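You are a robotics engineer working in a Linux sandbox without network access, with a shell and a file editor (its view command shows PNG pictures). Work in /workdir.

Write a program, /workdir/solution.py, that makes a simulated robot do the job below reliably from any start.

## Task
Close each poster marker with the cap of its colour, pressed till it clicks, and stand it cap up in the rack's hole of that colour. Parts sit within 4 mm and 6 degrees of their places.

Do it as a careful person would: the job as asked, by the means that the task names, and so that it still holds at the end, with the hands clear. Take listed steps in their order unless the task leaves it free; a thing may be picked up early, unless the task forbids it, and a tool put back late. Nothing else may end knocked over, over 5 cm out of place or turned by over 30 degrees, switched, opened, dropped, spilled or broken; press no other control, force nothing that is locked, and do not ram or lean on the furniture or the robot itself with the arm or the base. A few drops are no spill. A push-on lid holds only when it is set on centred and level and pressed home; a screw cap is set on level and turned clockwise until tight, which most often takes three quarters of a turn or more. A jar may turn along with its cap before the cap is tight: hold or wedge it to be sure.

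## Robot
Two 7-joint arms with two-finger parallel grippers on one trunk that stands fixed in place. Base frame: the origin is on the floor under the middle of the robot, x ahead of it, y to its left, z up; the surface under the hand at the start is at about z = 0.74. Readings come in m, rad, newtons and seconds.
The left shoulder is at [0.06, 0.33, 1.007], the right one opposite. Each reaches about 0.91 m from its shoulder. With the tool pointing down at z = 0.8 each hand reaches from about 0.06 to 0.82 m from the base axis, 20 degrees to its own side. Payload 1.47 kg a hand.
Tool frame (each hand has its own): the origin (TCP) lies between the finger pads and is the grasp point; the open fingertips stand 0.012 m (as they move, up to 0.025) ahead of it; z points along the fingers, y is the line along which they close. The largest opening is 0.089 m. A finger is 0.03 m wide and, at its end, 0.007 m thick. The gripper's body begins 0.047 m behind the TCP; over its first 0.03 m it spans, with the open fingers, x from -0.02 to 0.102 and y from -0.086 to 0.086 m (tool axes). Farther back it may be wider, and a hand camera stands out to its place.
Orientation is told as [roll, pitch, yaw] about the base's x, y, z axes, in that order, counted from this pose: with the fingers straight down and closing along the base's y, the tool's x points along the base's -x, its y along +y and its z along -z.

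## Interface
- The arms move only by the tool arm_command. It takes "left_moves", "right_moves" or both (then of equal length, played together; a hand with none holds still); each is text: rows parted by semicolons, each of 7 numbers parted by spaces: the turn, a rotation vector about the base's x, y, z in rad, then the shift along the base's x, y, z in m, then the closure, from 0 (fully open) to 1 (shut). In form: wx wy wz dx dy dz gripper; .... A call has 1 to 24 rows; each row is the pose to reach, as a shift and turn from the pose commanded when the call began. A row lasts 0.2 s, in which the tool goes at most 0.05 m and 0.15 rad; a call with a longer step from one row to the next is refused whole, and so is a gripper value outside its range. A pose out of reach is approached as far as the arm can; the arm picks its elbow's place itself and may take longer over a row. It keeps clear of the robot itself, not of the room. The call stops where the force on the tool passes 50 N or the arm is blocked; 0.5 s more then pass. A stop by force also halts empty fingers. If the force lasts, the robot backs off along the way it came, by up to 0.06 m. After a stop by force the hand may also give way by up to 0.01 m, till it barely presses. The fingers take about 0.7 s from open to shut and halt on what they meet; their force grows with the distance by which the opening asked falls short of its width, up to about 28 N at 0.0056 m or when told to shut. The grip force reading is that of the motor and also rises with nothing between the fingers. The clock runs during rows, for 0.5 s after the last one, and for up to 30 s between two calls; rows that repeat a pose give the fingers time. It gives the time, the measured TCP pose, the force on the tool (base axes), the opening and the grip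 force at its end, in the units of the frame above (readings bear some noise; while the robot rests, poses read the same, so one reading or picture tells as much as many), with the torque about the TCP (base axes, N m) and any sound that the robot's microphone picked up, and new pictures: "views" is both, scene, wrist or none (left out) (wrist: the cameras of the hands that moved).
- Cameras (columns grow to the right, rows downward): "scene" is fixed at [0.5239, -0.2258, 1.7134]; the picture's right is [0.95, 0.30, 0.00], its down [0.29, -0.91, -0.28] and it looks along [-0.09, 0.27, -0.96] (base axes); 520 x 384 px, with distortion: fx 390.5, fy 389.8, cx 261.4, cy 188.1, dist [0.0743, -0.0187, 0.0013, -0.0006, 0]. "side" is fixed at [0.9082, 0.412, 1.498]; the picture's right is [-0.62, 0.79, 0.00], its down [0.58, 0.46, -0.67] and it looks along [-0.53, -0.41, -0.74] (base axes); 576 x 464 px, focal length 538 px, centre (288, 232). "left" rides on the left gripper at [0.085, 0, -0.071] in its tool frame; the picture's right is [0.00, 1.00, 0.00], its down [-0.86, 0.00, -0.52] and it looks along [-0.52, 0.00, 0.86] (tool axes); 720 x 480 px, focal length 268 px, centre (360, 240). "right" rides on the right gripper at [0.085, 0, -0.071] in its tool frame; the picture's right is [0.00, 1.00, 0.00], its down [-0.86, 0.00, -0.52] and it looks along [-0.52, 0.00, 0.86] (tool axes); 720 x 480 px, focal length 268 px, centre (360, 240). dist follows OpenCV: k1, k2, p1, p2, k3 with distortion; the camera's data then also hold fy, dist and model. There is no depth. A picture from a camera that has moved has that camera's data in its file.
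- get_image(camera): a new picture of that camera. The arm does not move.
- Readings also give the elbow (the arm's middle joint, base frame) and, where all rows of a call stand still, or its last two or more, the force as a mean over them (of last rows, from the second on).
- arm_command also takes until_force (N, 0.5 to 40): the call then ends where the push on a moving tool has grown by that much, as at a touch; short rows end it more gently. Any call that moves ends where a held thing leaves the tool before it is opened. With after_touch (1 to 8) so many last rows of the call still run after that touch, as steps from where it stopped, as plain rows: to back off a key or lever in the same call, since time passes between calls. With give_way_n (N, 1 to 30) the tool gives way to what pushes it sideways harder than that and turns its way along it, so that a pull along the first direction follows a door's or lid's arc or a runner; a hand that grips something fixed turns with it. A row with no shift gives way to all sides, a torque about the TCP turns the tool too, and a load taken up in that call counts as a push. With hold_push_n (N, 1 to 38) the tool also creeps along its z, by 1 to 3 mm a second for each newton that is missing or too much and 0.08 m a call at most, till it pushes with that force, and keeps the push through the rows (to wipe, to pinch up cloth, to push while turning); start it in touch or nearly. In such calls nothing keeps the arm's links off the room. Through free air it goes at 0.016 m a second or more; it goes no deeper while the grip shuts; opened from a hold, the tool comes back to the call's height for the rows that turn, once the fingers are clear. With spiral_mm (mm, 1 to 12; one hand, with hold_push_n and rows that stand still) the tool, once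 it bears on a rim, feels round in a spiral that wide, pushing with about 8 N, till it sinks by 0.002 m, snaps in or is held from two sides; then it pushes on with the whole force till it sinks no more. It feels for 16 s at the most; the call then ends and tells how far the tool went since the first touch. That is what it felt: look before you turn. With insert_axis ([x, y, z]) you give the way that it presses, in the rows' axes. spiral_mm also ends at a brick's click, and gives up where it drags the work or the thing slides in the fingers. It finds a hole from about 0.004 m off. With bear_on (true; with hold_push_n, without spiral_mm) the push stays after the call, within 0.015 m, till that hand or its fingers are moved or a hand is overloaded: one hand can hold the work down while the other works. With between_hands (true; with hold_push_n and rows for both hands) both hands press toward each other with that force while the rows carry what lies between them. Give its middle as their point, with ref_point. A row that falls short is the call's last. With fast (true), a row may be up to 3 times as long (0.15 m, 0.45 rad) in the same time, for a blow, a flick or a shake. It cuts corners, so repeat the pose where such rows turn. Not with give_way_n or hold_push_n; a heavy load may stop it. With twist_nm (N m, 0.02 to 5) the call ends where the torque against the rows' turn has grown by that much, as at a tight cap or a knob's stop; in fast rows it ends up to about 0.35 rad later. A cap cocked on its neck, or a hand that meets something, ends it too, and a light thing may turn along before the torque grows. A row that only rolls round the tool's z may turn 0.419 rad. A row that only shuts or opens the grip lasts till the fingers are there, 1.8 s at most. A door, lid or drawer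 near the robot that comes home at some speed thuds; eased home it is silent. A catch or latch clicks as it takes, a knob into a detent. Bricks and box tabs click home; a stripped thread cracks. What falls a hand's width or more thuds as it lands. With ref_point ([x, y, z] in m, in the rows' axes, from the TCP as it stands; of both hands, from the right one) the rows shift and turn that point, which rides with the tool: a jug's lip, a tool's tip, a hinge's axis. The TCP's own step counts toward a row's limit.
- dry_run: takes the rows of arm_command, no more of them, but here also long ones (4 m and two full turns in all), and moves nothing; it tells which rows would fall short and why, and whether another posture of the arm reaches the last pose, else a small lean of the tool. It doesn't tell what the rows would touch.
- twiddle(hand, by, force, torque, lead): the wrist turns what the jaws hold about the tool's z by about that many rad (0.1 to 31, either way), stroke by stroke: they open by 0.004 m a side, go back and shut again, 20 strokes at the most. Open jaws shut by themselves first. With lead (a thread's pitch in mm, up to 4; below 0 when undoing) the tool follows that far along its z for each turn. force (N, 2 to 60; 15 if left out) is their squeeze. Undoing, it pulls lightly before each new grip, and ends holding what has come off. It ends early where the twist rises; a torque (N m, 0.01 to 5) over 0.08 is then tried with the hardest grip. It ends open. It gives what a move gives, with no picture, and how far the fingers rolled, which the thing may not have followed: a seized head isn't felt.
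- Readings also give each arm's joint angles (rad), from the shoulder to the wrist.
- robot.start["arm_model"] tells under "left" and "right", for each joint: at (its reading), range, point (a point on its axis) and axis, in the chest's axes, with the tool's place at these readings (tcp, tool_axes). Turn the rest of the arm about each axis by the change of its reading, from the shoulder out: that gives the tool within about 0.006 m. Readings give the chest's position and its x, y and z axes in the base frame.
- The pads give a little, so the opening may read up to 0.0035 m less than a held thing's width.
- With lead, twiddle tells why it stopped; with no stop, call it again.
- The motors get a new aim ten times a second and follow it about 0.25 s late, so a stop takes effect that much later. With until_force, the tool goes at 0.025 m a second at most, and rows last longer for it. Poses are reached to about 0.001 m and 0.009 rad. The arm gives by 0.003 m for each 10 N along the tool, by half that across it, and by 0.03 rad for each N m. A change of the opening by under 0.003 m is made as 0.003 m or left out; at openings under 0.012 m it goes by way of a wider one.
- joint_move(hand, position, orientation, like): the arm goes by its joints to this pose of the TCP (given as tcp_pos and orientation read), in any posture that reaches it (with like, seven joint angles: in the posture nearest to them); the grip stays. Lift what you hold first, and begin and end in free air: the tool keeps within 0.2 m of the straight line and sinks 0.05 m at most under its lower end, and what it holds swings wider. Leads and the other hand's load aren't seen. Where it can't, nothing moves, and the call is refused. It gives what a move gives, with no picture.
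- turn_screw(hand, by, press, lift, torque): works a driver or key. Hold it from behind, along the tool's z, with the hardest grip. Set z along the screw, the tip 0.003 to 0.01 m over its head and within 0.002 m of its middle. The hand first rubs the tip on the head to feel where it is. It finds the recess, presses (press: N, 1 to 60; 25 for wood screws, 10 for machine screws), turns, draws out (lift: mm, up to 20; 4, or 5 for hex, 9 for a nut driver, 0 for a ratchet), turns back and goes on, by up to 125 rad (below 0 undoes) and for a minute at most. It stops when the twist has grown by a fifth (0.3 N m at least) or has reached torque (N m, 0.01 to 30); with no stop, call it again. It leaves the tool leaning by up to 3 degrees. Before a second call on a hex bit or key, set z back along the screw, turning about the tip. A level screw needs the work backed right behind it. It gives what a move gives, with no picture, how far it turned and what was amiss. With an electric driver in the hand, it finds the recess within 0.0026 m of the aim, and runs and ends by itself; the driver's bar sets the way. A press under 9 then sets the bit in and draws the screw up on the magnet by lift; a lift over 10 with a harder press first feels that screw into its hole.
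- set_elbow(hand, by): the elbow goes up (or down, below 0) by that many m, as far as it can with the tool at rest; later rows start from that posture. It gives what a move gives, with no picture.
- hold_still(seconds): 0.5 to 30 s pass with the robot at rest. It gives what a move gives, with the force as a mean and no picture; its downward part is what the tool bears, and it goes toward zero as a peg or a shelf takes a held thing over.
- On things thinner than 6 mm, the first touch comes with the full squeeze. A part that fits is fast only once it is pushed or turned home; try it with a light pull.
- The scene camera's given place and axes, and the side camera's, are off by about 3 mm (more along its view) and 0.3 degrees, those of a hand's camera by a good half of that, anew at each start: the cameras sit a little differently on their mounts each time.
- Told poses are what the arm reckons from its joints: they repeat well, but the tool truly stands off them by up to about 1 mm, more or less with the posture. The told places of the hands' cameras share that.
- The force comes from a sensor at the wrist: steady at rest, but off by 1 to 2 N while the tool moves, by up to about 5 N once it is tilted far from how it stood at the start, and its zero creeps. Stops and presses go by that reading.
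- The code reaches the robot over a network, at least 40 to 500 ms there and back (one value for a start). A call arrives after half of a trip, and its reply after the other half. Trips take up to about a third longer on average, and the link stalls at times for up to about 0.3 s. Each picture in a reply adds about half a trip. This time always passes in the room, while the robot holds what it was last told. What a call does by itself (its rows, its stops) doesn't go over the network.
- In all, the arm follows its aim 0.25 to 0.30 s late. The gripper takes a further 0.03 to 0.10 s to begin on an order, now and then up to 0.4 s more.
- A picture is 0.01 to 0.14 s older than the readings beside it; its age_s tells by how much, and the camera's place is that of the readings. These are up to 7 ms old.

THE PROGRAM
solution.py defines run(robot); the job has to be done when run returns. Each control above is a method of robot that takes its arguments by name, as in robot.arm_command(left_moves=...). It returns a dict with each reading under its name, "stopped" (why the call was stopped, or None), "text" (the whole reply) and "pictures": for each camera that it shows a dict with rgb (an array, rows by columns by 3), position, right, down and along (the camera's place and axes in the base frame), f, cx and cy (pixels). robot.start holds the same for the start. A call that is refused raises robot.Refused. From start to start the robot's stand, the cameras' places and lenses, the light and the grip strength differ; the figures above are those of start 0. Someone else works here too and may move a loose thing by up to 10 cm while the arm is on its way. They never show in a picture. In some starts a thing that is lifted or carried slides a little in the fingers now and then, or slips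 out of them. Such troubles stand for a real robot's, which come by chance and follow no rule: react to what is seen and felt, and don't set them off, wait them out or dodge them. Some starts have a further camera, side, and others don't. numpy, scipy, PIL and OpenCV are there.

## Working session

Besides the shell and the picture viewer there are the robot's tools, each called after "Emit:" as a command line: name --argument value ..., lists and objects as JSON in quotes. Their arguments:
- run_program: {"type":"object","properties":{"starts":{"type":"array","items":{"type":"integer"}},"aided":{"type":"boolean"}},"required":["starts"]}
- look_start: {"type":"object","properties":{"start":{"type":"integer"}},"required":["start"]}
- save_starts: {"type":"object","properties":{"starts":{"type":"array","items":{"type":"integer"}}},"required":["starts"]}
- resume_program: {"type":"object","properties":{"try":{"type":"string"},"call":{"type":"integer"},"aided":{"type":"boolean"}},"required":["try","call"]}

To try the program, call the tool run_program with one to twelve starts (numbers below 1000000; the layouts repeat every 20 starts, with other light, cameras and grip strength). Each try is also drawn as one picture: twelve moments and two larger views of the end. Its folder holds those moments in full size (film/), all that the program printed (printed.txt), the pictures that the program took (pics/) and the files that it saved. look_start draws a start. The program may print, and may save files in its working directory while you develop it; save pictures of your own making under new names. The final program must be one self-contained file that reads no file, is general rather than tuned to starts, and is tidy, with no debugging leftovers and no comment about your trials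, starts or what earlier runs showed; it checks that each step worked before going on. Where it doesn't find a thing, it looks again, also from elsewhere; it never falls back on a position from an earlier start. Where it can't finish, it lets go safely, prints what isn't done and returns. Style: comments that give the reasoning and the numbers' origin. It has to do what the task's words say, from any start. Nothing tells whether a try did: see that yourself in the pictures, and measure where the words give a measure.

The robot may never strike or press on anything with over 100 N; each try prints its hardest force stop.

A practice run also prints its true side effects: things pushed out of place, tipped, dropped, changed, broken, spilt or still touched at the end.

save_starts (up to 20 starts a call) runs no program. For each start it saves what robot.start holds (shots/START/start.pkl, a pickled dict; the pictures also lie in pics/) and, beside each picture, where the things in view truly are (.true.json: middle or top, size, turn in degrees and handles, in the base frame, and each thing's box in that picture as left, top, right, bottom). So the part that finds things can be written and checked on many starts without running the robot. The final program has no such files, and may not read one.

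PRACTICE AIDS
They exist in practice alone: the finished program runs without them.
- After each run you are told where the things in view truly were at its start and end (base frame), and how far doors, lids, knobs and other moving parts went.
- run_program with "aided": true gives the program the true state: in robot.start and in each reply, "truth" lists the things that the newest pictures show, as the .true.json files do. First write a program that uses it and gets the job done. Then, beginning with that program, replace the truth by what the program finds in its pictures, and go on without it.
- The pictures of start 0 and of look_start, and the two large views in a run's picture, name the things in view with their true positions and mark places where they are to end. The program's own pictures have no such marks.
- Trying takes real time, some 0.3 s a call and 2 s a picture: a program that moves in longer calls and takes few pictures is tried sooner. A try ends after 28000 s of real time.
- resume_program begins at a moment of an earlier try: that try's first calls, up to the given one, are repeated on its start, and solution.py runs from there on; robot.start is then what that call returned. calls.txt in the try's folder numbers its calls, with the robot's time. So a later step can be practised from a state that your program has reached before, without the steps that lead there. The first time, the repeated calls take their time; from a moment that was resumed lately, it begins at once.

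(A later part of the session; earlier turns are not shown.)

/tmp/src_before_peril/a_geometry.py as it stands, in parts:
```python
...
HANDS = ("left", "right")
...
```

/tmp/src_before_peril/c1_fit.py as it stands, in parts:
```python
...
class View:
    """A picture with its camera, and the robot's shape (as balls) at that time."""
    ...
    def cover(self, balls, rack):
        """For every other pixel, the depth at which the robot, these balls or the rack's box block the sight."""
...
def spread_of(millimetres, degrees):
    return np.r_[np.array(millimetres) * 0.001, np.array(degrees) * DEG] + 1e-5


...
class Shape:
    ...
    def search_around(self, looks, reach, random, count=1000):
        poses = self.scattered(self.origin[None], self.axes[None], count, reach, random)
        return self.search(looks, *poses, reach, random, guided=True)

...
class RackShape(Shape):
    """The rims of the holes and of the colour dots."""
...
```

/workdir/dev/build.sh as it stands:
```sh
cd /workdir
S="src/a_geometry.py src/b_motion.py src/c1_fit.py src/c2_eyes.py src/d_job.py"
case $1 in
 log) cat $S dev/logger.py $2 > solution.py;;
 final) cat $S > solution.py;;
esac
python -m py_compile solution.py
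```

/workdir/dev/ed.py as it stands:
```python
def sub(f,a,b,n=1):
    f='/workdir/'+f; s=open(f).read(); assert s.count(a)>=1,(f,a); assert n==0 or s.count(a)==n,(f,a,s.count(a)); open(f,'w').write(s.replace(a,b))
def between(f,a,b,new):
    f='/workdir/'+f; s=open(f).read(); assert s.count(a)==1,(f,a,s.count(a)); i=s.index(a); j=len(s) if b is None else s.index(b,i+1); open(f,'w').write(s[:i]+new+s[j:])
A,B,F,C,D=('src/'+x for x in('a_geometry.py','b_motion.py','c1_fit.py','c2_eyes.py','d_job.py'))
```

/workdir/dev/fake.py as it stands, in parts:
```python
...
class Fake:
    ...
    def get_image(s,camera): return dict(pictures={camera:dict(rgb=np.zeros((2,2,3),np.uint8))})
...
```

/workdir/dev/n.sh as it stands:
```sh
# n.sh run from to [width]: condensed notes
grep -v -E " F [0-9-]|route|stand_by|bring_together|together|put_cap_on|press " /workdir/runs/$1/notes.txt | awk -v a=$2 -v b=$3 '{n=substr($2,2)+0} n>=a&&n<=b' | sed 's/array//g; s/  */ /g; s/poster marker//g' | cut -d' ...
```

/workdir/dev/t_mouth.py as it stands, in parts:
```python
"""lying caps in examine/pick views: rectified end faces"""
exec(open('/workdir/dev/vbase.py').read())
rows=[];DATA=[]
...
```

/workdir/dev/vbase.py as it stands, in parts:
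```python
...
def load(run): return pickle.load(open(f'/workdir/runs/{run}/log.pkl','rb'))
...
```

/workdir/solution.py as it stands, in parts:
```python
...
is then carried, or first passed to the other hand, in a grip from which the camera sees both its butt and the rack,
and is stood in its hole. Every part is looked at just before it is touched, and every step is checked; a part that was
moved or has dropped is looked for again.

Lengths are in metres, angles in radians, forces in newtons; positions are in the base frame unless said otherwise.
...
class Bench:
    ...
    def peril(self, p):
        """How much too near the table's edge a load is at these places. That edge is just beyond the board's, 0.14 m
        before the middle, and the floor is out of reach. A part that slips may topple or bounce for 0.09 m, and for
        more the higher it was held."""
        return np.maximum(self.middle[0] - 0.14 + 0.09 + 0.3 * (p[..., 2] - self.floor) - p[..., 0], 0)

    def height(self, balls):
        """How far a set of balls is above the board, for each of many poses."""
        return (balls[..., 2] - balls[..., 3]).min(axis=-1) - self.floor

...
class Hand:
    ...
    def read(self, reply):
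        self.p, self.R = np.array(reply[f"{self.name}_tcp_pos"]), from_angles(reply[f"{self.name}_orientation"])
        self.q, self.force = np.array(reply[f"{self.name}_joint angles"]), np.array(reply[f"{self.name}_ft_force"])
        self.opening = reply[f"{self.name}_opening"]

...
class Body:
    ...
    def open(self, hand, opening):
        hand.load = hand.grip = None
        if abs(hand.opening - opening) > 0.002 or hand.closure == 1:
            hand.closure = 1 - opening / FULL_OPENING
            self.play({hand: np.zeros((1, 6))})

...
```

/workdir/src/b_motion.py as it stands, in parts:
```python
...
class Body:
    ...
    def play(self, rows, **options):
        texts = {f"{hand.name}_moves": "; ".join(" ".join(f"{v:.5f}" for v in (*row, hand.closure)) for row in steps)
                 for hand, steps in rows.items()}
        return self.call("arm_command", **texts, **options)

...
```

```bash
cd /workdir && sh dev/n.sh 029_start252 134 200 110 | grep -v measure_held | head -24; sh dev/n.sh 029_start141 379 410 150 | head -14
```

```text
#138 TOUCH True left 14.5 F [-0.6 0.1 0.5]
#143 TOUCH True left 14.8 F [0.2 0.3 0.2]
#148 TOUCH True left 14.5 F [0.4 0.1 0.4]
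#153 TOUCH False left 1.9 F [-3.4 0.2 0.9]
#158 TOUCH True left 14.5 F [0. 0.2 0.6]
#163 TOUCH True left 14.3 F [-0.4 -0.1 0.2]
#165 lay_down left
#176 TROUBLE the purple cap doesn't go on
#176 finish purple
#184 <examine> purple cap err [ 0.1 0.9 -0.6] [ 0. -0. 1.] truth [152.0, 0] 
#184 <find> 
#184 pick left purple cap
#187 <update> purple cap err [ 0.7 1.3 -0.6] lca 0.83/1.00
#191 picked at 18.1 ang -15 open 0.018 q [ 0.499 0.325 -0.101 2.072 -0.255 0.557 -2.269]
#379 joint_move heard None stopped stopped (left hand): the held thing left the tool; the commanded pose is now the measured one
#379 TROUBLE the blue marker slipped out of the fingers
#379 finish blue
#388 <examine> blue marker err [-0.1 -0.8 -1.3] [ 0.858 -0.514 0. ] truth [-121.0, 90] 
#388 PLACE blue marker (([ 0.67 , -0.032, 0.751]), ([ 0.563, -0.157, 0.811])) -> (([ 0.617, -0.046, 0.756]), ([ 0.858, -0.514, 0. ])) err [-0.1 -0.8 -
#388 <find> 
#388 PLACE blue marker (([ 0.67 , -0.032, 0.751]), ([ 0.563, -0.157, 0.811])) -> (([ 0.617, -0.046, 0.756]), ([ 0.858, -0.514, 0. ])) err [-0.1 -0.8 -
#388 pick left blue marker
#393 <update> blue marker err [-0.5 0.1 -1.3] lma 0.94/1.00
#397 TROUBLE the fingers met something at the blue marker
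#397 finish blue
#404 <examine> blue marker err [ 0.1 -0.3 -1.3] [ 0.866 -0.5 0. ] truth [-121.0, 90] 
#404 <find> 
#404 pick left blue marker
```

```bash
cd /workdir && python3 - <<'EOF'
exec(open('/workdir/dev/ed.py').read())
between(B,'''        """How much too near the table's edge''','''    def height(self, balls):''','''        """How much too near the table's edge a load is at these places; the floor is out of reach. That edge is just
        beyond the board's, which is 0.14 m before the middle. A marker that slips needs 0.09 m to topple in (its
        length from the grip, and a little), and any part bounces the further the higher it was held."""
        return np.maximum(self.middle[0] - 0.14 + 0.09 + 0.3 * (p[..., 2] - self.floor) - p[..., 0], 0)

''')
sub(A,'''and is stood in its hole. Every part is looked at just before it is touched, and every step is checked; a part that was
moved or has dropped is looked for again.
''','''and is stood in its hole. Every part is looked at just before it is touched, and every step is checked; a part that was
moved or has dropped is looked for again. Loads are kept away from the table's edge, so that what drops stays in reach.
''')
EOF
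sh dev/build.sh final && cp solution.py dev/final_c.py && awk 'length>120' solution.py; grep -nE "truth|open\(['\"]|pickle|import |trial|start [0-9]" solution.py; wc -l solution.py; md5sum solution.py
```

```text
11:from collections import namedtuple
13:import cv2
14:import numpy as np
15:from scipy.optimize import linear_sum_assignment
16:from scipy.spatial.transform import Rotation
1920 solution.py
b8414575ca8ab2300641c2d1fa4113ab  solution.py
```

Emit:
run_program --starts '[2001,2103,2205,2307,2409,2511,2613,2715,2817,2919,3000,3102]'

```text
start 2001: the program ran to its end; ended at 1120 s after 758 calls; force stops 0; side effects: none; picture: runs/030_start2001/film.png
truly, at the start (base frame, m): red poster marker middle [0.644, -0.369, 0.757], turned 90.0 degrees; orange poster marker middle [0.644, 0.106, 0.757], turned 90.0 degrees; yellow poster marker middle [0.644, -0.269, 0.757], turned 90.0 degrees; green poster marker middle [0.644, 0.198, 0.757], turned 90.0 degrees; blue poster marker middle [0.644, 0.06, 0.757], turned 90.0 degrees; purple poster marker middle [0.626, -0.319, 0.757], turned 90.0 degrees; black poster marker middle [0.626, 0.152, 0.757], turned 90.0 degrees; red poster marker cap middle [0.59, -0.064, 0.766], turned 90.0 degrees; orange poster marker cap middle [0.645, -0.172, 0.766], turned 90.0 degrees; yellow poster marker cap middle [0.645, -0.028, 0.766], turned 90.0 degrees; green poster marker cap middle [0.59, -0.136, 0.766], turned 90.0 degrees; blue poster marker cap middle [0.59, -0.208, 0.766], turned 90.0 degrees; purple poster marker cap middle [0.59, 0.008, 0.766], turned 90.0 degrees; black poster marker cap middle [0.645, -0.1, 0.766], turned 90.0 degrees
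truly, at the end (base frame, m): red poster marker middle [0.793, 0.013, 0.825], turned 175.0 degrees; orange poster marker middle [0.792, -0.024, 0.825], turned 54.0 degrees; yellow poster marker middle [0.792, -0.062, 0.825], turned 170.0 degrees; green poster marker middle [0.792, -0.101, 0.825], turned 18.0 degrees; blue poster marker middle [0.792, -0.138, 0.825], turned 29.0 degrees; purple poster marker middle [0.792, -0.177, 0.825], turned 0.0 degrees; black poster marker middle [0.792, -0.214, 0.825], turned -137.0 degrees; red poster marker cap middle [0.793, 0.013, 0.882], turned 45.0 degrees; orange poster marker cap middle [0.792, -0.024, 0.882], turned -1.0 degrees; yellow poster marker cap middle [0.792, -0.062, 0.882], turned 134.0 degrees; green poster marker cap middle [0.792, -0.101, 0.882], turned -129.0 degrees; blue poster marker cap middle [0.792, -0.138, 0.882], turned 84.0 degrees; purple poster marker cap middle [0.792, -0.177, 0.882], turned -121.0 degrees; black poster marker cap middle [0.792, -0.214, 0.882], turned 75.0 degrees
Setback: the green cap slipped out of the fingers.
Setback: the purple cap slipped out of the fingers.
Setback: the right arm fell short: out of reach.
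Setback: the purple marker isn't seen in the right hand.
Setback: the purple marker slipped out of the fingers.
Setback: the rack is no longer where it was.
All markers are closed and stand in the rack.

start 2103: the program ran to its end; ended at 880 s after 588 calls; force stops 0; side effects: none; picture: runs/030_start2103/film.png
truly, at the start (base frame, m): red poster marker middle [0.594, -0.219, 0.757], turned 90.0 degrees; orange poster marker middle [0.594, 0.256, 0.757], turned 90.0 degrees; yellow poster marker middle [0.594, -0.119, 0.757], turned 90.0 degrees; green poster marker middle [0.594, 0.348, 0.757], turned 90.0 degrees; blue poster marker middle [0.594, 0.21, 0.757], turned 90.0 degrees; purple poster marker middle [0.576, -0.169, 0.757], turned 90.0 degrees; black poster marker middle [0.576, 0.302, 0.757], turned 90.0 degrees; red poster marker cap middle [0.54, 0.086, 0.766], turned 90.0 degrees; orange poster marker cap middle [0.595, -0.022, 0.766], turned 90.0 degrees; yellow poster marker cap middle [0.595, 0.122, 0.766], turned 90.0 degrees; green poster marker cap middle [0.54, 0.014, 0.766], turned 90.0 degrees; blue poster marker cap middle [0.54, -0.058, 0.766], turned 90.0 degrees; purple poster marker cap middle [0.54, 0.158, 0.766], turned 90.0 degrees; black poster marker cap middle [0.595, 0.05, 0.766], turned 90.0 degrees
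truly, at the end (base frame, m): red poster marker middle [0.734, 0.166, 0.825], turned 69.0 degrees; orange poster marker middle [0.734, 0.127, 0.825], turned -10.0 degrees; yellow poster marker middle [0.735, 0.089, 0.825], turned 118.0 degrees; green poster marker middle [0.734, 0.052, 0.825], turned -7.0 degrees; blue poster marker middle [0.734, 0.013, 0.825], turned 176.0 degrees; purple poster marker middle [0.735, -0.025, 0.825], turned 6.0 degrees; black poster marker middle [0.734, -0.063, 0.825], turned -112.0 degrees; red poster marker cap middle [0.734, 0.166, 0.882], turned 20.0 degrees; orange poster marker cap middle [0.734, 0.127, 0.882], turned 60.0 degrees; yellow poster marker cap middle [0.735, 0.089, 0.882], turned 85.0 degrees; green poster marker cap middle [0.734, 0.052, 0.882], turned 91.0 degrees; blue poster marker cap middle [0.734, 0.013, 0.882], turned -150.0 degrees; purple poster marker cap middle [0.735, -0.025, 0.882], turned -105.0 degrees; black poster marker cap middle [0.734, -0.063, 0.882], turned -15.0 degrees
All markers are closed and stand in the rack.

start 2205: the program ran to its end; ended at 989 s after 581 calls; force stops 0; side effects: none; picture: runs/030_start2205/film.png
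truly, at the start (base frame, m): red poster marker middle [0.544, -0.219, 0.757], turned 90.0 degrees; orange poster marker middle [0.544, 0.256, 0.757], turned 90.0 degrees; yellow poster marker middle [0.544, -0.119, 0.757], turned 90.0 degrees; green poster marker middle [0.544, 0.348, 0.757], turned 90.0 degrees; blue poster marker middle [0.544, 0.21, 0.757], turned 90.0 degrees; purple poster marker middle [0.526, -0.169, 0.757], turned 90.0 degrees; black poster marker middle [0.526, 0.302, 0.757], turned 90.0 degrees; red poster marker cap middle [0.49, 0.086, 0.766], turned 90.0 degrees; orange poster marker cap middle [0.545, -0.022, 0.766], turned 90.0 degrees; yellow poster marker cap middle [0.545, 0.122, 0.766], turned 90.0 degrees; green poster marker cap middle [0.49, 0.014, 0.766], turned 90.0 degrees; blue poster marker cap middle [0.49, -0.058, 0.766], turned 90.0 degrees; purple poster marker cap middle [0.49, 0.158, 0.766], turned 90.0 degrees; black poster marker cap middle [0.545, 0.05, 0.766], turned 90.0 degrees; marker work board middle [0.59, 0.05, 0.746], turned -90.0 degrees; marker rack middle [0.678, 0.05, 0.772], turned -90.0 degrees
truly, at the end (base frame, m): red poster marker middle [0.684, 0.165, 0.825], turned 76.0 degrees; orange poster marker middle [0.684, 0.126, 0.825], turned 179.0 degrees; yellow poster marker middle [0.684, 0.089, 0.825], turned 69.0 degrees; green poster marker middle [0.684, 0.05, 0.825], turned 173.0 degrees; blue poster marker middle [0.684, 0.012, 0.825], turned 161.0 degrees; purple poster marker middle [0.685, -0.026, 0.825], turned -161.0 degrees; black poster marker middle [0.685, -0.063, 0.825], turned 2.0 degrees; red poster marker cap middle [0.684, 0.165, 0.882], turned 55.0 degrees; orange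 poster marker cap middle [0.684, 0.126, 0.882], turned -125.0 degrees; yellow poster marker cap middle [0.684, 0.089, 0.882], turned 155.0 degrees; green poster marker cap middle [0.684, 0.05, 0.882], turned 90.0 degrees; blue poster marker cap middle [0.684, 0.012, 0.882], turned -145.0 degrees; purple poster marker cap middle [0.685, -0.026, 0.882], turned 80.0 degrees; black poster marker cap middle [0.685, -0.063, 0.882], turned 81.0 degrees
Setback: the red marker slipped out of the fingers.
All markers are closed and stand in the rack.

start 2307: the program ran to its end; ended at 874 s after 543 calls; force stops 0; side effects: none; picture: runs/030_start2307/film.png
truly, at the start (base frame, m): red poster marker middle [0.544, -0.269, 0.757], turned 90.0 degrees; orange poster marker middle [0.544, 0.206, 0.757], turned 90.0 degrees; yellow poster marker middle [0.544, -0.169, 0.757], turned 90.0 degrees; green poster marker middle [0.544, 0.298, 0.757], turned 90.0 degrees; blue poster marker middle [0.544, 0.16, 0.757], turned 90.0 degrees; purple poster marker middle [0.526, -0.219, 0.757], turned 90.0 degrees; black poster marker middle [0.526, 0.252, 0.757], turned 90.0 degrees; red poster marker cap middle [0.49, 0.036, 0.766], turned 90.0 degrees; orange poster marker cap middle [0.545, -0.072, 0.766], turned 90.0 degrees; yellow poster marker cap middle [0.545, 0.072, 0.766], turned 90.0 degrees; green poster marker cap middle [0.49, -0.036, 0.766], turned 90.0 degrees; blue poster marker cap middle [0.49, -0.108, 0.766], turned 90.0 degrees; purple poster marker cap middle [0.49, 0.108, 0.766], turned 90.0 degrees; black poster marker cap middle [0.545, 0.0, 0.766], turned 90.0 degrees; marker work board middle [0.59, 0.0, 0.746], turned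 -90.0 degrees; marker rack middle [0.678, 0.0, 0.772], turned -90.0 degrees
truly, at the end (base frame, m): red poster marker middle [0.684, 0.116, 0.825], turned 62.0 degrees; orange poster marker middle [0.685, 0.077, 0.825], turned 171.0 degrees; yellow poster marker middle [0.685, 0.04, 0.825], turned 1.0 degrees; green poster marker middle [0.684, 0.001, 0.825], turned 175.0 degrees; blue poster marker middle [0.684, -0.037, 0.825], turned 64.0 degrees; purple poster marker middle [0.684, -0.075, 0.825], turned 90.0 degrees; black poster marker middle [0.684, -0.113, 0.825], turned -58.0 degrees; red poster marker cap middle [0.684, 0.116, 0.882], turned 6.0 degrees; orange poster marker cap middle [0.685, 0.077, 0.882], turned -115.0 degrees; yellow poster marker cap middle [0.685, 0.04, 0.882], turned -60.0 degrees; green poster marker cap middle [0.684, 0.001, 0.882], turned -154.0 degrees; blue poster marker cap middle [0.684, -0.037, 0.882], turned -81.0 degrees; purple poster marker cap middle [0.684, -0.075, 0.882], turned -115.0 degrees; black poster marker cap middle [0.684, -0.113, 0.882], turned 96.0 degrees
All markers are closed and stand in the rack.

start 2409: the program ran to its end; ended at 820 s after 605 calls; force stops 0; side effects: none; picture: runs/030_start2409/film.png
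truly, at the start (base frame, m): red poster marker middle [0.644, -0.169, 0.757], turned 90.0 degrees; orange poster marker middle [0.644, 0.306, 0.757], turned 90.0 degrees; yellow poster marker middle [0.644, -0.069, 0.757], turned 90.0 degrees; green poster marker middle [0.644, 0.398, 0.757], turned 90.0 degrees; blue poster marker middle [0.644, 0.26, 0.757], turned 90.0 degrees; purple poster marker middle [0.626, -0.119, 0.757], turned 90.0 degrees; black poster marker middle [0.626, 0.352, 0.757], turned 90.0 degrees; red poster marker cap middle [0.59, 0.136, 0.766], turned 90.0 degrees; orange poster marker cap middle [0.645, 0.028, 0.766], turned 90.0 degrees; yellow poster marker cap middle [0.645, 0.172, 0.766], turned 90.0 degrees; green poster marker cap middle [0.59, 0.064, 0.766], turned 90.0 degrees; blue poster marker cap middle [0.59, -0.008, 0.766], turned 90.0 degrees; purple poster marker cap middle [0.59, 0.208, 0.766], turned 90.0 degrees; black poster marker cap middle [0.645, 0.1, 0.766], turned 90.0 degrees
truly, at the end (base frame, m): red poster marker middle [0.785, 0.213, 0.825], turned 139.0 degrees; orange poster marker middle [0.784, 0.175, 0.825], turned 89.0 degrees; yellow poster marker middle [0.784, 0.137, 0.825], turned 130.0 degrees; green poster marker middle [0.784, 0.1, 0.825], turned -11.0 degrees; blue poster marker middle [0.784, 0.062, 0.825], turned -9.0 degrees; purple poster marker middle [0.784, 0.023, 0.825], turned 19.0 degrees; black poster marker middle [0.784, -0.015, 0.825], turned -136.0 degrees; red poster marker cap middle [0.785, 0.213, 0.882], turned -143.0 degrees; orange poster marker cap middle [0.784, 0.175, 0.882], turned 55.0 degrees; yellow poster marker cap middle [0.784, 0.137, 0.882], turned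 -175.0 degrees; green poster marker cap middle [0.784, 0.1, 0.882], turned 105.0 degrees; blue poster marker cap middle [0.784, 0.062, 0.882], turned 150.0 degrees; purple poster marker cap middle [0.784, 0.023, 0.882], turned 175.0 degrees; black poster marker cap middle [0.784, -0.015, 0.882], turned 159.0 degrees
Setback: the orange marker slipped out of the fingers.
All markers are closed and stand in the rack.

start 2511: the program ran to its end; ended at 730 s after 548 calls; force stops 0; side effects: none; picture: runs/030_start2511/film.png
truly, at the start (base frame, m): red poster marker middle [0.544, -0.319, 0.757], turned 90.0 degrees; orange poster marker middle [0.544, 0.156, 0.757], turned 90.0 degrees; yellow poster marker middle [0.544, -0.219, 0.757], turned 90.0 degrees; green poster marker middle [0.544, 0.248, 0.757], turned 90.0 degrees; blue poster marker middle [0.544, 0.11, 0.757], turned 90.0 degrees; purple poster marker middle [0.526, -0.269, 0.757], turned 90.0 degrees; black poster marker middle [0.526, 0.202, 0.757], turned 90.0 degrees; red poster marker cap middle [0.49, -0.014, 0.766], turned 90.0 degrees; orange poster marker cap middle [0.545, -0.122, 0.766], turned 90.0 degrees; yellow poster marker cap middle [0.545, 0.022, 0.766], turned 90.0 degrees; green poster marker cap middle [0.49, -0.086, 0.766], turned 90.0 degrees; blue poster marker cap middle [0.49, -0.158, 0.766], turned 90.0 degrees; purple poster marker cap middle [0.49, 0.058, 0.766], turned 90.0 degrees; black poster marker cap middle [0.545, -0.05, 0.766], turned 90.0 degrees; marker work board middle [0.59, -0.05, 0.746], turned -90.0 degrees; marker rack middle [0.678, -0.05, 0.772], turned -90.0 degrees
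truly, at the end (base frame, m): red poster marker middle [0.684, 0.064, 0.825], turned 13.0 degrees; orange poster marker middle [0.684, 0.026, 0.825], turned -7.0 degrees; yellow poster marker middle [0.684, -0.012, 0.825], turned 174.0 degrees; green poster marker middle [0.684, -0.05, 0.825], turned 52.0 degrees; blue poster marker middle [0.685, -0.088, 0.825], turned 174.0 degrees; purple poster marker middle [0.684, -0.126, 0.825], turned -5.0 degrees; black poster marker middle [0.685, -0.164, 0.825], turned -75.0 degrees; red poster marker cap middle [0.684, 0.064, 0.882], turned -36.0 degrees; orange poster marker cap middle [0.684, 0.026, 0.882], turned -70.0 degrees; yellow poster marker cap middle [0.684, -0.012, 0.882], turned 61.0 degrees; green poster marker cap middle [0.684, -0.05, 0.882], turned -112.0 degrees; blue poster marker cap middle [0.685, -0.088, 0.882], turned -128.0 degrees; purple poster marker cap middle [0.684, -0.126, 0.882], turned 111.0 degrees; black poster marker cap middle [0.685, -0.164, 0.882], turned 96.0 degrees
Setback: the purple cap slipped out of the fingers.
All markers are closed and stand in the rack.

start 2613: the program ran to its end; ended at 1069 s after 565 calls; force stops 0; side effects: none; picture: runs/030_start2613/film.png
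truly, at the start (base frame, m): red poster marker middle [0.644, -0.219, 0.757], turned 90.0 degrees; orange poster marker middle [0.644, 0.256, 0.757], turned 90.0 degrees; yellow poster marker middle [0.644, -0.119, 0.757], turned 90.0 degrees; green poster marker middle [0.644, 0.348, 0.757], turned 90.0 degrees; blue poster marker middle [0.644, 0.21, 0.757], turned 90.0 degrees; purple poster marker middle [0.626, -0.169, 0.757], turned 90.0 degrees; black poster marker middle [0.626, 0.302, 0.757], turned 90.0 degrees; red poster marker cap middle [0.59, 0.086, 0.766], turned 90.0 degrees; orange poster marker cap middle [0.645, -0.022, 0.766], turned 90.0 degrees; yellow poster marker cap middle [0.645, 0.122, 0.766], turned 90.0 degrees; green poster marker cap middle [0.59, 0.014, 0.766], turned 90.0 degrees; blue poster marker cap middle [0.59, -0.058, 0.766], turned 90.0 degrees; purple poster marker cap middle [0.59, 0.158, 0.766], turned 90.0 degrees; black poster marker cap middle [0.645, 0.05, 0.766], turned 90.0 degrees
truly, at the end (base frame, m): red poster marker middle [0.784, 0.163, 0.825], turned 128.0 degrees; orange poster marker middle [0.784, 0.125, 0.825], turned -12.0 degrees; yellow poster marker middle [0.785, 0.087, 0.825], turned 139.0 degrees; green poster marker middle [0.784, 0.05, 0.825], turned -10.0 degrees; blue poster marker middle [0.784, 0.012, 0.825], turned -178.0 degrees; purple poster marker middle [0.785, -0.026, 0.825], turned -21.0 degrees; black poster marker middle [0.784, -0.064, 0.825], turned 161.0 degrees; red poster marker cap middle [0.784, 0.163, 0.882], turned -145.0 degrees; orange poster marker cap middle [0.784, 0.125, 0.882], turned 134.0 degrees; yellow poster marker cap middle [0.785, 0.087, 0.882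], turned -149.0 degrees; green poster marker cap middle [0.784, 0.05, 0.882], turned 104.0 degrees; blue poster marker cap middle [0.784, 0.012, 0.882], turned 163.0 degrees; purple poster marker cap middle [0.785, -0.026, 0.882], turned -136.0 degrees; black poster marker cap middle [0.784, -0.064, 0.882], turned 90.0 degrees
Setback: the black cap slipped out of the fingers.
All markers are closed and stand in the rack.

start 2715: the program ran to its end; ended at 731 s after 551 calls; force stops 0; side effects: none; picture: runs/030_start2715/film.png
truly, at the start (base frame, m): red poster marker middle [0.544, -0.319, 0.757], turned 90.0 degrees; orange poster marker middle [0.544, 0.156, 0.757], turned 90.0 degrees; yellow poster marker middle [0.544, -0.219, 0.757], turned 90.0 degrees; green poster marker middle [0.544, 0.248, 0.757], turned 90.0 degrees; blue poster marker middle [0.544, 0.11, 0.757], turned 90.0 degrees; purple poster marker middle [0.526, -0.269, 0.757], turned 90.0 degrees; black poster marker middle [0.526, 0.202, 0.757], turned 90.0 degrees; red poster marker cap middle [0.49, -0.014, 0.766], turned 90.0 degrees; orange poster marker cap middle [0.545, -0.122, 0.766], turned 90.0 degrees; yellow poster marker cap middle [0.545, 0.022, 0.766], turned 90.0 degrees; green poster marker cap middle [0.49, -0.086, 0.766], turned 90.0 degrees; blue poster marker cap middle [0.49, -0.158, 0.766], turned 90.0 degrees; purple poster marker cap middle [0.49, 0.058, 0.766], turned 90.0 degrees; black poster marker cap middle [0.545, -0.05, 0.766], turned 90.0 degrees; marker work board middle [0.59, -0.05, 0.746], turned -90.0 degrees
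truly, at the end (base frame, m): red poster marker middle [0.684, 0.064, 0.825], turned 87.0 degrees; orange poster marker middle [0.684, 0.025, 0.825], turned -6.0 degrees; yellow poster marker middle [0.684, -0.012, 0.825], turned -6.0 degrees; green poster marker middle [0.685, -0.051, 0.825], turned -176.0 degrees; blue poster marker middle [0.684, -0.089, 0.825], turned 178.0 degrees; purple poster marker middle [0.684, -0.126, 0.825], turned -19.0 degrees; black poster marker middle [0.684, -0.164, 0.825], turned 140.0 degrees; red poster marker cap middle [0.684, 0.064, 0.882], turned 7.0 degrees; orange poster marker cap middle [0.684, 0.025, 0.882], turned -85.0 degrees; yellow poster marker cap middle [0.684, -0.012, 0.882], turned 61.0 degrees; green poster marker cap middle [0.685, -0.051, 0.882], turned -165.0 degrees; blue poster marker cap middle [0.684, -0.089, 0.882], turned 95.0 degrees; purple poster marker cap middle [0.684, -0.126, 0.882], turned 126.0 degrees; black poster marker cap middle [0.684, -0.164, 0.882], turned -61.0 degrees
All markers are closed and stand in the rack.

start 2817: the program ran to its end; ended at 843 s after 630 calls; force stops 0; side effects: none; picture: runs/030_start2817/film.png
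truly, at the start (base frame, m): red poster marker middle [0.644, -0.219, 0.757], turned 90.0 degrees; orange poster marker middle [0.644, 0.256, 0.757], turned 90.0 degrees; yellow poster marker middle [0.644, -0.119, 0.757], turned 90.0 degrees; green poster marker middle [0.644, 0.348, 0.757], turned 90.0 degrees; blue poster marker middle [0.644, 0.21, 0.757], turned 90.0 degrees; purple poster marker middle [0.626, -0.169, 0.757], turned 90.0 degrees; black poster marker middle [0.626, 0.302, 0.757], turned 90.0 degrees; red poster marker cap middle [0.59, 0.086, 0.766], turned 90.0 degrees; orange poster marker cap middle [0.645, -0.022, 0.766], turned 90.0 degrees; yellow poster marker cap middle [0.645, 0.122, 0.766], turned 90.0 degrees; green poster marker cap middle [0.59, 0.014, 0.766], turned 90.0 degrees; blue poster marker cap middle [0.59, -0.058, 0.766], turned 90.0 degrees; purple poster marker cap middle [0.59, 0.158, 0.766], turned 90.0 degrees; black poster marker cap middle [0.645, 0.05, 0.766], turned 90.0 degrees; marker work board middle [0.69, 0.05, 0.746], turned -90.0 degrees
truly, at the end (base frame, m): red poster marker middle [0.785, 0.165, 0.825], turned 121.0 degrees; orange poster marker middle [0.784, 0.127, 0.825], turned -11.0 degrees; yellow poster marker middle [0.784, 0.088, 0.825], turned 124.0 degrees; green poster marker middle [0.784, 0.051, 0.825], turned -8.0 degrees; blue poster marker middle [0.784, 0.012, 0.825], turned -5.0 degrees; purple poster marker middle [0.784, -0.026, 0.825], turned 5.0 degrees; black poster marker middle [0.784, -0.063, 0.825], turned -173.0 degrees; red poster marker cap middle [0.785, 0.165, 0.882], turned 86.0 degrees; orange poster marker cap middle [0.784, 0.127, 0.882], turned 45.0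 degrees; yellow poster marker cap middle [0.784, 0.088, 0.882], turned -165.0 degrees; green poster marker cap middle [0.784, 0.051, 0.882], turned -158.0 degrees; blue poster marker cap middle [0.784, 0.012, 0.882], turned 165.0 degrees; purple poster marker cap middle [0.784, -0.026, 0.882], turned -120.0 degrees; black poster marker cap middle [0.784, -0.063, 0.882], turned 120.0 degrees
Setback: the green cap slipped out of the fingers.
All markers are closed and stand in the rack.

start 2919: the program ran to its end; ended at 852 s after 603 calls; force stops 0; side effects: none; picture: runs/030_start2919/film.png
truly, at the start (base frame, m): red poster marker middle [0.644, -0.219, 0.757], turned 90.0 degrees; orange poster marker middle [0.644, 0.256, 0.757], turned 90.0 degrees; yellow poster marker middle [0.644, -0.119, 0.757], turned 90.0 degrees; green poster marker middle [0.644, 0.348, 0.757], turned 90.0 degrees; blue poster marker middle [0.644, 0.21, 0.757], turned 90.0 degrees; purple poster marker middle [0.626, -0.169, 0.757], turned 90.0 degrees; black poster marker middle [0.626, 0.302, 0.757], turned 90.0 degrees; red poster marker cap middle [0.59, 0.086, 0.766], turned 90.0 degrees; orange poster marker cap middle [0.645, -0.022, 0.766], turned 90.0 degrees; yellow poster marker cap middle [0.645, 0.122, 0.766], turned 90.0 degrees; green poster marker cap middle [0.59, 0.014, 0.766], turned 90.0 degrees; blue poster marker cap middle [0.59, -0.058, 0.766], turned 90.0 degrees; purple poster marker cap middle [0.59, 0.158, 0.766], turned 90.0 degrees; black poster marker cap middle [0.645, 0.05, 0.766], turned 90.0 degrees
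truly, at the end (base frame, m): red poster marker middle [0.784, 0.164, 0.825], turned 119.0 degrees; orange poster marker middle [0.783, 0.127, 0.825], turned -12.0 degrees; yellow poster marker middle [0.784, 0.089, 0.825], turned 150.0 degrees; green poster marker middle [0.784, 0.051, 0.825], turned 24.0 degrees; blue poster marker middle [0.785, 0.013, 0.825], turned 35.0 degrees; purple poster marker middle [0.785, -0.025, 0.825], turned 5.0 degrees; black poster marker middle [0.784, -0.063, 0.825], turned -161.0 degrees; red poster marker cap middle [0.784, 0.164, 0.882], turned 86.0 degrees; orange poster marker cap middle [0.783, 0.127, 0.882], turned -75.0 degrees; yellow poster marker cap middle [0.784, 0.089, 0.882], turned 99.0 degrees; green poster marker cap middle [0.784, 0.051, 0.882], turned -60.0 degrees; blue poster marker cap middle [0.785, 0.013, 0.882], turned -155.0 degrees; purple poster marker cap middle [0.785, -0.025, 0.882], turned 106.0 degrees; black poster marker cap middle [0.784, -0.063, 0.882], turned 160.0 degrees
All markers are closed and stand in the rack.

start 3000: the program ran to its end; ended at 881 s after 574 calls; force stops 0; side effects: none; picture: runs/030_start3000/film.png
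truly, at the start (base frame, m): red poster marker middle [0.544, -0.269, 0.757], turned 90.0 degrees; orange poster marker middle [0.544, 0.206, 0.757], turned 90.0 degrees; yellow poster marker middle [0.544, -0.169, 0.757], turned 90.0 degrees; green poster marker middle [0.544, 0.298, 0.757], turned 90.0 degrees; blue poster marker middle [0.544, 0.16, 0.757], turned 90.0 degrees; purple poster marker middle [0.526, -0.219, 0.757], turned 90.0 degrees; black poster marker middle [0.526, 0.252, 0.757], turned 90.0 degrees; red poster marker cap middle [0.49, 0.036, 0.766], turned 90.0 degrees; orange poster marker cap middle [0.545, -0.072, 0.766], turned 90.0 degrees; yellow poster marker cap middle [0.545, 0.072, 0.766], turned 90.0 degrees; green poster marker cap middle [0.49, -0.036, 0.766], turned 90.0 degrees; blue poster marker cap middle [0.49, -0.108, 0.766], turned 90.0 degrees; purple poster marker cap middle [0.49, 0.108, 0.766], turned 90.0 degrees; black poster marker cap middle [0.545, 0.0, 0.766], turned 90.0 degrees; marker work board middle [0.59, 0.0, 0.746], turned -90.0 degrees; marker rack middle [0.678, 0.0, 0.772], turned -90.0 degrees
truly, at the end (base frame, m): red poster marker middle [0.684, 0.115, 0.825], turned 2.0 degrees; orange poster marker middle [0.684, 0.077, 0.825], turned -9.0 degrees; yellow poster marker middle [0.684, 0.038, 0.825], turned 4.0 degrees; green poster marker middle [0.684, 0.001, 0.825], turned 175.0 degrees; blue poster marker middle [0.684, -0.037, 0.825], turned 44.0 degrees; purple poster marker middle [0.685, -0.075, 0.825], turned 158.0 degrees; black poster marker middle [0.685, -0.113, 0.825], turned -59.0 degrees; red poster marker cap middle [0.684, 0.115, 0.882], turned -36.0 degrees; orange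 poster marker cap middle [0.684, 0.077, 0.882], turned 29.0 degrees; yellow poster marker cap middle [0.684, 0.038, 0.882], turned -35.0 degrees; green poster marker cap middle [0.684, 0.001, 0.882], turned -150.0 degrees; blue poster marker cap middle [0.684, -0.037, 0.882], turned -114.0 degrees; purple poster marker cap middle [0.685, -0.075, 0.882], turned -45.0 degrees; black poster marker cap middle [0.685, -0.113, 0.882], turned 96.0 degrees
All markers are closed and stand in the rack.

start 3102: the program ran to its end; ended at 1039 s after 591 calls; force stops 0; side effects: none; picture: runs/030_start3102/film.png
truly, at the start (base frame, m): red poster marker middle [0.644, -0.169, 0.757], turned 90.0 degrees; orange poster marker middle [0.644, 0.306, 0.757], turned 90.0 degrees; yellow poster marker middle [0.644, -0.069, 0.757], turned 90.0 degrees; green poster marker middle [0.644, 0.398, 0.757], turned 90.0 degrees; blue poster marker middle [0.644, 0.26, 0.757], turned 90.0 degrees; purple poster marker middle [0.626, -0.119, 0.757], turned 90.0 degrees; black poster marker middle [0.626, 0.352, 0.757], turned 90.0 degrees; red poster marker cap middle [0.59, 0.136, 0.766], turned 90.0 degrees; orange poster marker cap middle [0.645, 0.028, 0.766], turned 90.0 degrees; yellow poster marker cap middle [0.645, 0.172, 0.766], turned 90.0 degrees; green poster marker cap middle [0.59, 0.064, 0.766], turned 90.0 degrees; blue poster marker cap middle [0.59, -0.008, 0.766], turned 90.0 degrees; purple poster marker cap middle [0.59, 0.208, 0.766], turned 90.0 degrees; black poster marker cap middle [0.645, 0.1, 0.766], turned 90.0 degrees; marker work board middle [0.69, 0.1, 0.746], turned -90.0 degrees; marker rack middle [0.778, 0.1,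 0.772], turned -90.0 degrees
truly, at the end (base frame, m): red poster marker middle [0.784, 0.214, 0.825], turned 139.0 degrees; orange poster marker middle [0.784, 0.176, 0.825], turned -1.0 degrees; yellow poster marker middle [0.784, 0.137, 0.825], turned 128.0 degrees; green poster marker middle [0.784, 0.1, 0.825], turned -13.0 degrees; blue poster marker middle [0.784, 0.062, 0.825], turned 20.0 degrees; purple poster marker middle [0.785, 0.024, 0.825], turned -2.0 degrees; black poster marker middle [0.785, -0.014, 0.825], turned -174.0 degrees; red poster marker cap middle [0.784, 0.214, 0.882], turned -164.0 degrees; orange poster marker cap middle [0.784, 0.176, 0.882], turned 39.0 degrees; yellow poster marker cap middle [0.784, 0.137, 0.882], turned -174.0 degrees; green poster marker cap middle [0.784, 0.1, 0.882], turned -74.0 degrees; blue poster marker cap middle [0.784, 0.062, 0.882], turned -45.0 degrees; purple poster marker cap middle [0.785, 0.024, 0.882], turned -174.0 degrees; black poster marker cap middle [0.785, -0.014, 0.882], turned 120.0 degrees
All markers are closed and stand in the rack.
```

```bash
cd /workdir; md5sum solution.py dev/final_c.py; cat runs/030_start2001/printed.txt; head -3 runs/030_start2001/calls.txt; ls runs/030_start2001/pics | grep png | tr '\n' ' ' | sed 's/.png//g; s/_left/L/g; s/_right/R/g; s/_scene/S/g'; echo; cat runs/030_start2001/pics/$(ls runs/030_start2001/pics | grep right.json | tail -1) | head -c 500
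```

```text
b8414575ca8ab2300641c2d1fa4113ab  solution.py
b8414575ca8ab2300641c2d1fa4113ab  dev/final_c.py
Setback: the green cap slipped out of the fingers.
Setback: the purple cap slipped out of the fingers.
Setback: the right arm fell short: out of reach.
Setback: the purple marker isn't seen in the right hand.
Setback: the purple marker slipped out of the fingers.
Setback: the rack is no longer where it was.
All markers are closed and stand in the rack.
1 1.1 s get_image
2 2.9 s joint_move
3 4.5 s joint_move
000L 000R 000S 000_side 001S 004L 010L 012L 020L 023R 028R 031R 035R 040R 050L 066L 067R 070L 071R 099L 100R 106L 109L 116L 123L 137R 154L 155R 157L 158R 188L 189R 197L 198R 209R 211R 218R 229L 238R 253L 254R 256L 257R 283L 284R 292L 293R 305L 308L 314L 320L 329R 339R 342R 344R 347R 351R 371L 372R 374L 375R 387L 388R 398L 399R 408R 410R 416R 419R 432L 448L 449R 451L 452R 474L 475R 480L 481R 489R 491R 498R 505L 513R 530L 538L 540L 545L 548L 566L 567R 583L 594R 609L 610R 612L 613R 637L 638R 643R 653L 654R 657R 659R 666R 668R 671R 681R 685R 687R 693R 697R 706L 722L 723R 725L 726R 745L 746R 761L 762R 791L 792R 806L 808L 814L 817L 
{"position": [0.6303, -0.1168, 0.9184], "right": [0.9733, 0.0379, 0.2263], "down": [0.1644, -0.8034, -0.5723], "along": [0.1601, 0.5943, -0.7882], "f": 268.3, "cx": 360.0, "cy": 240.0, "age_s": 0.121}
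```

View /workdir/runs/030_start2001/film.png

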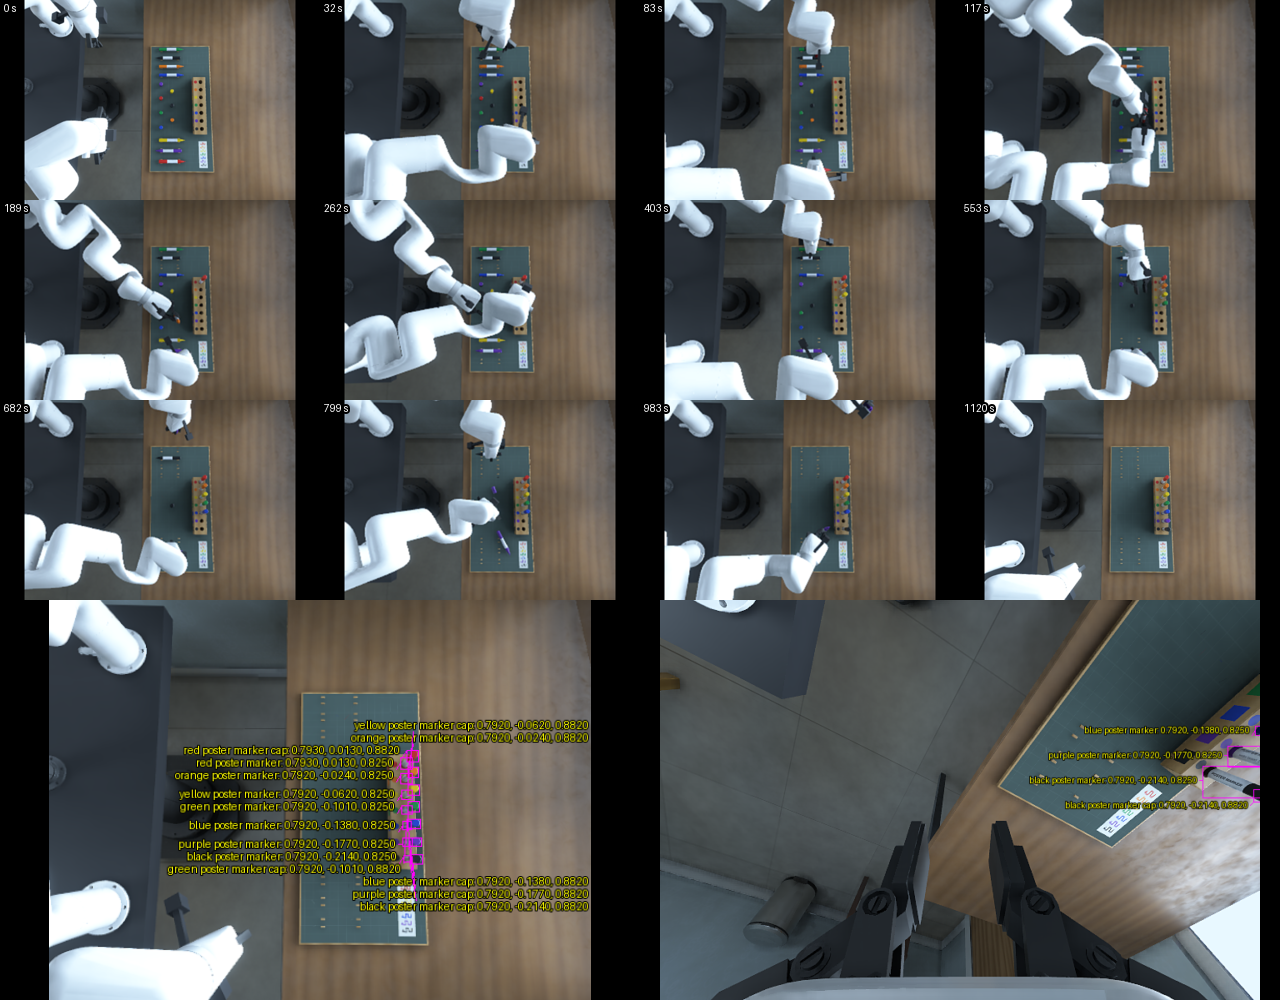

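```bash
cd /workdir && cat > /tmp/t.py <<'EOF'
exec(open('/workdir/dev/vbase.py').read())
import json
rnd=np.random.default_rng(0); out=[]
for f in sorted(glob.glob('runs/030_start2001/pics/*.png')):
    n=int(os.path.basename(f)[:3]); cam=f.split('_')[-1][:-4]
    if n<470 or cam not in HANDS: continue
    pic=json.load(open(f[:-3]+'json')); pic['rgb']=cv2.imread(f)[...,::-1]
    class H:
        name='x'; q=None; opening=.02; p=np.zeros(3); R=np.eye(3)
        def whole(s,*a): return np.zeros((1,0,4))
    v=View('scene',pic,[H()]); cov=v.cover([],None)
    sh=RackShape(np.array([.7845,-.1,.795]),np.eye(3)); m=sh.search_around([(v,cov)],spread_of((8,6,1),(.1,.1,2)),rnd,1500)
    out.append('%d%s %s'%(n,cam[0],'%.0f(%.2f)'%((m.origin[0]-.7845)*1e3,m.score) if m.score>.33 and m.seen>.3 else '-'))
print(' | '.join(out))
fs=[f for n in (545,548,566,567,583,594,609,610,612,613,637,638) for f in glob.glob('runs/030_start2001/pics/%d_*.png'%n)]
ims=[cv2.putText(cv2.resize(cv2.imread(f),(360,240),interpolation=cv2.INTER_AREA),os.path.basename(f)[:5],(4,20),0,.7,(0,255,255),2) for f in fs]
cv2.imwrite('a.png',np.vstack([np.hstack(ims[i:i+4]) for i in (0,4,8)]))
EOF
python3 /tmp/t.py; tail -2 runs/030_start2001/calls.txt; grep -n get_image runs/030_start2001/calls.txt | awk -F'[: ]' '$3>640&&$3<1010{printf "%s@%s ",$2,$3}'
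```

```text
474l - | 475r 1(0.36) | 480l -2(0.45) | 481r 0(0.45) | 489r -0(0.67) | 491r -1(0.71) | 498r -1(0.69) | 505l - | 513r -0(0.38) | 530l - | 538l - | 540l - | 545l -1(0.47) | 548l - | 566l - | 567r 2(0.57) | 583l 9(0.40) | 594r - | 609l 8(0.55) | 610r 8(0.53) | 612l 8(0.58) | 613r 8(0.46) | 637l 6(0.33) | 638r 9(0.39) | 643r 7(0.51) | 653l 7(0.57) | 654r 8(0.42) | 657r 7(0.54) | 659r 6(0.61) | 666r 7(0.62) | 668r 8(0.46) | 671r 6(0.58) | 681r 9(0.50) | 685r 7(0.41) | 687r 7(0.33) | 693r 10(0.69) | 697r - | 706l 8(0.64) | 722l - | 723r 9(0.58) | 725l - | 726r - | 745l - | 746r 9(0.42) | 761l 7(0.39) | 762r 11(0.51) | 791l - | 792r 10(0.55) | 806l 6(0.49) | 808l - | 814l 6(0.56) | 817l 6(0.59)
757 1116.5 s get_image
758 1119.6 s joint_move
448@647.7 455@658.6 463@670.0 479@701.1 487@713.7 489@715.6 493@721.0 496@725.3 514@754.3 515@754.6 530@780.9 541@797.3 555@821.7 556@822.0 558@825.0 559@825.3 582@851.9 583@852.1 588@859.9 598@878.5 599@878.7 602@882.3 604@884.4 610@892.7 612@895.0 615@901.0 625@919.6 629@929.6 631@931.4 636@938.3 640@944.4 649@960.1 664@987.8 665@988.0 667@990.6 668@990.9 
```

View /workdir/a.png

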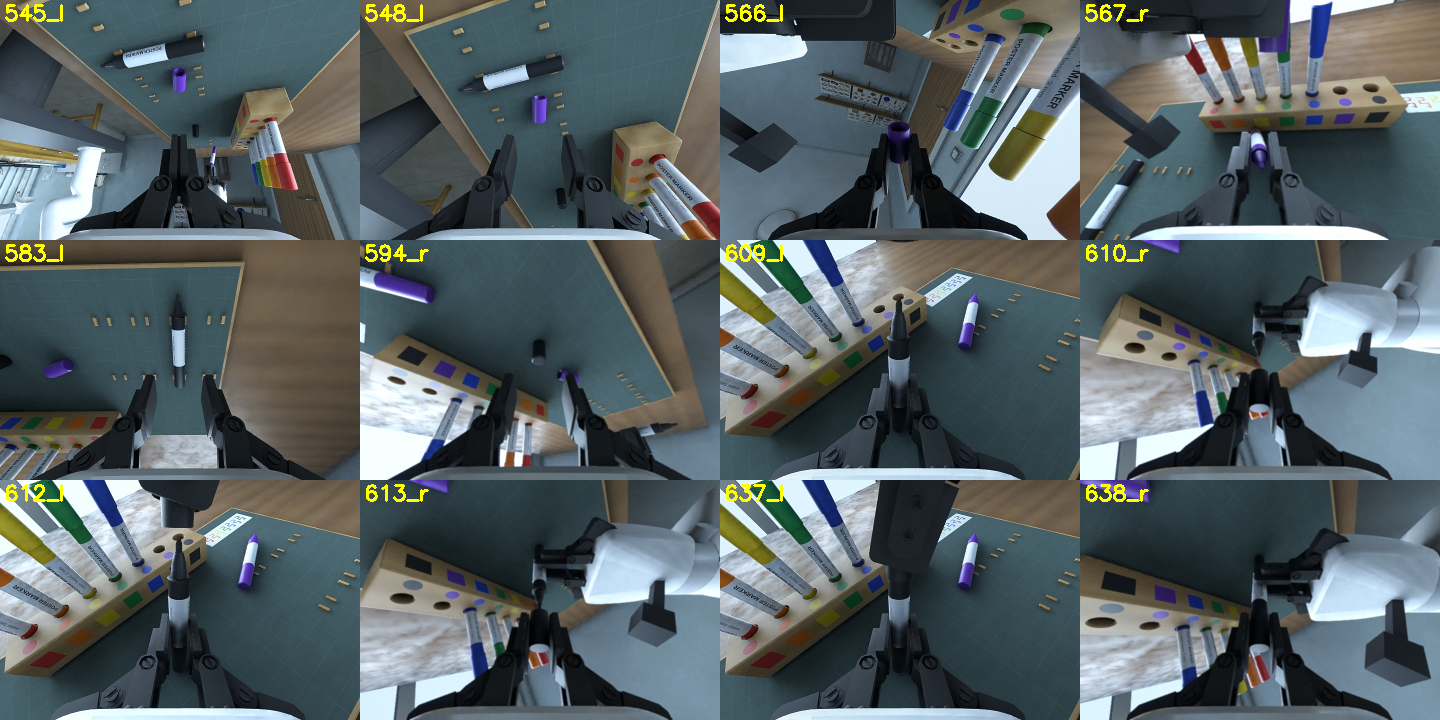

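```bash
cd /workdir && sed -n 496,530p runs/030_start2001/calls.txt | sed 's/arm_command/A/; s/joint_move/J/; s/get_image/I/; s/ s / /' | tr '\n' ';'; cat > solution.py <<'EOF'
def run(robot):
    s = robot.start
    print(s["stopped"], s["text"][:900].replace("\n", "|"))
    for c in ("right", "scene"):
        for t in robot.get_image(camera=c).get("truth", []):
            if t["name"] in ("purple poster marker", "marker rack"):
                print(c, t["name"], t["centre"], t["yaw"], t["tilt"])
EOF
```

```text
496 725.3 I;497 726.8 A;498 729.3 A;499 730.4 A;500 731.7 A;501 733.4 A;502 736.1 J;503 737.7 J;504 739.2 J;505 740.9 J;506 742.4 J;507 743.6 J;508 746.9 J;509 748.3 J;510 749.4 A;511 751.2 J;512 753.0 J;513 754.2 J;514 754.3 I;515 754.6 I;516 757.8 J;517 760.2 J;518 761.8 J;519 764.3 J;520 766.0 J;521 767.5 A;522 769.4 A;523 770.5 A;524 771.6 A;525 773.1 A;526 775.8 A;527 777.4 J;528 779.1 J;529 780.7 J;530 780.9 I;
```

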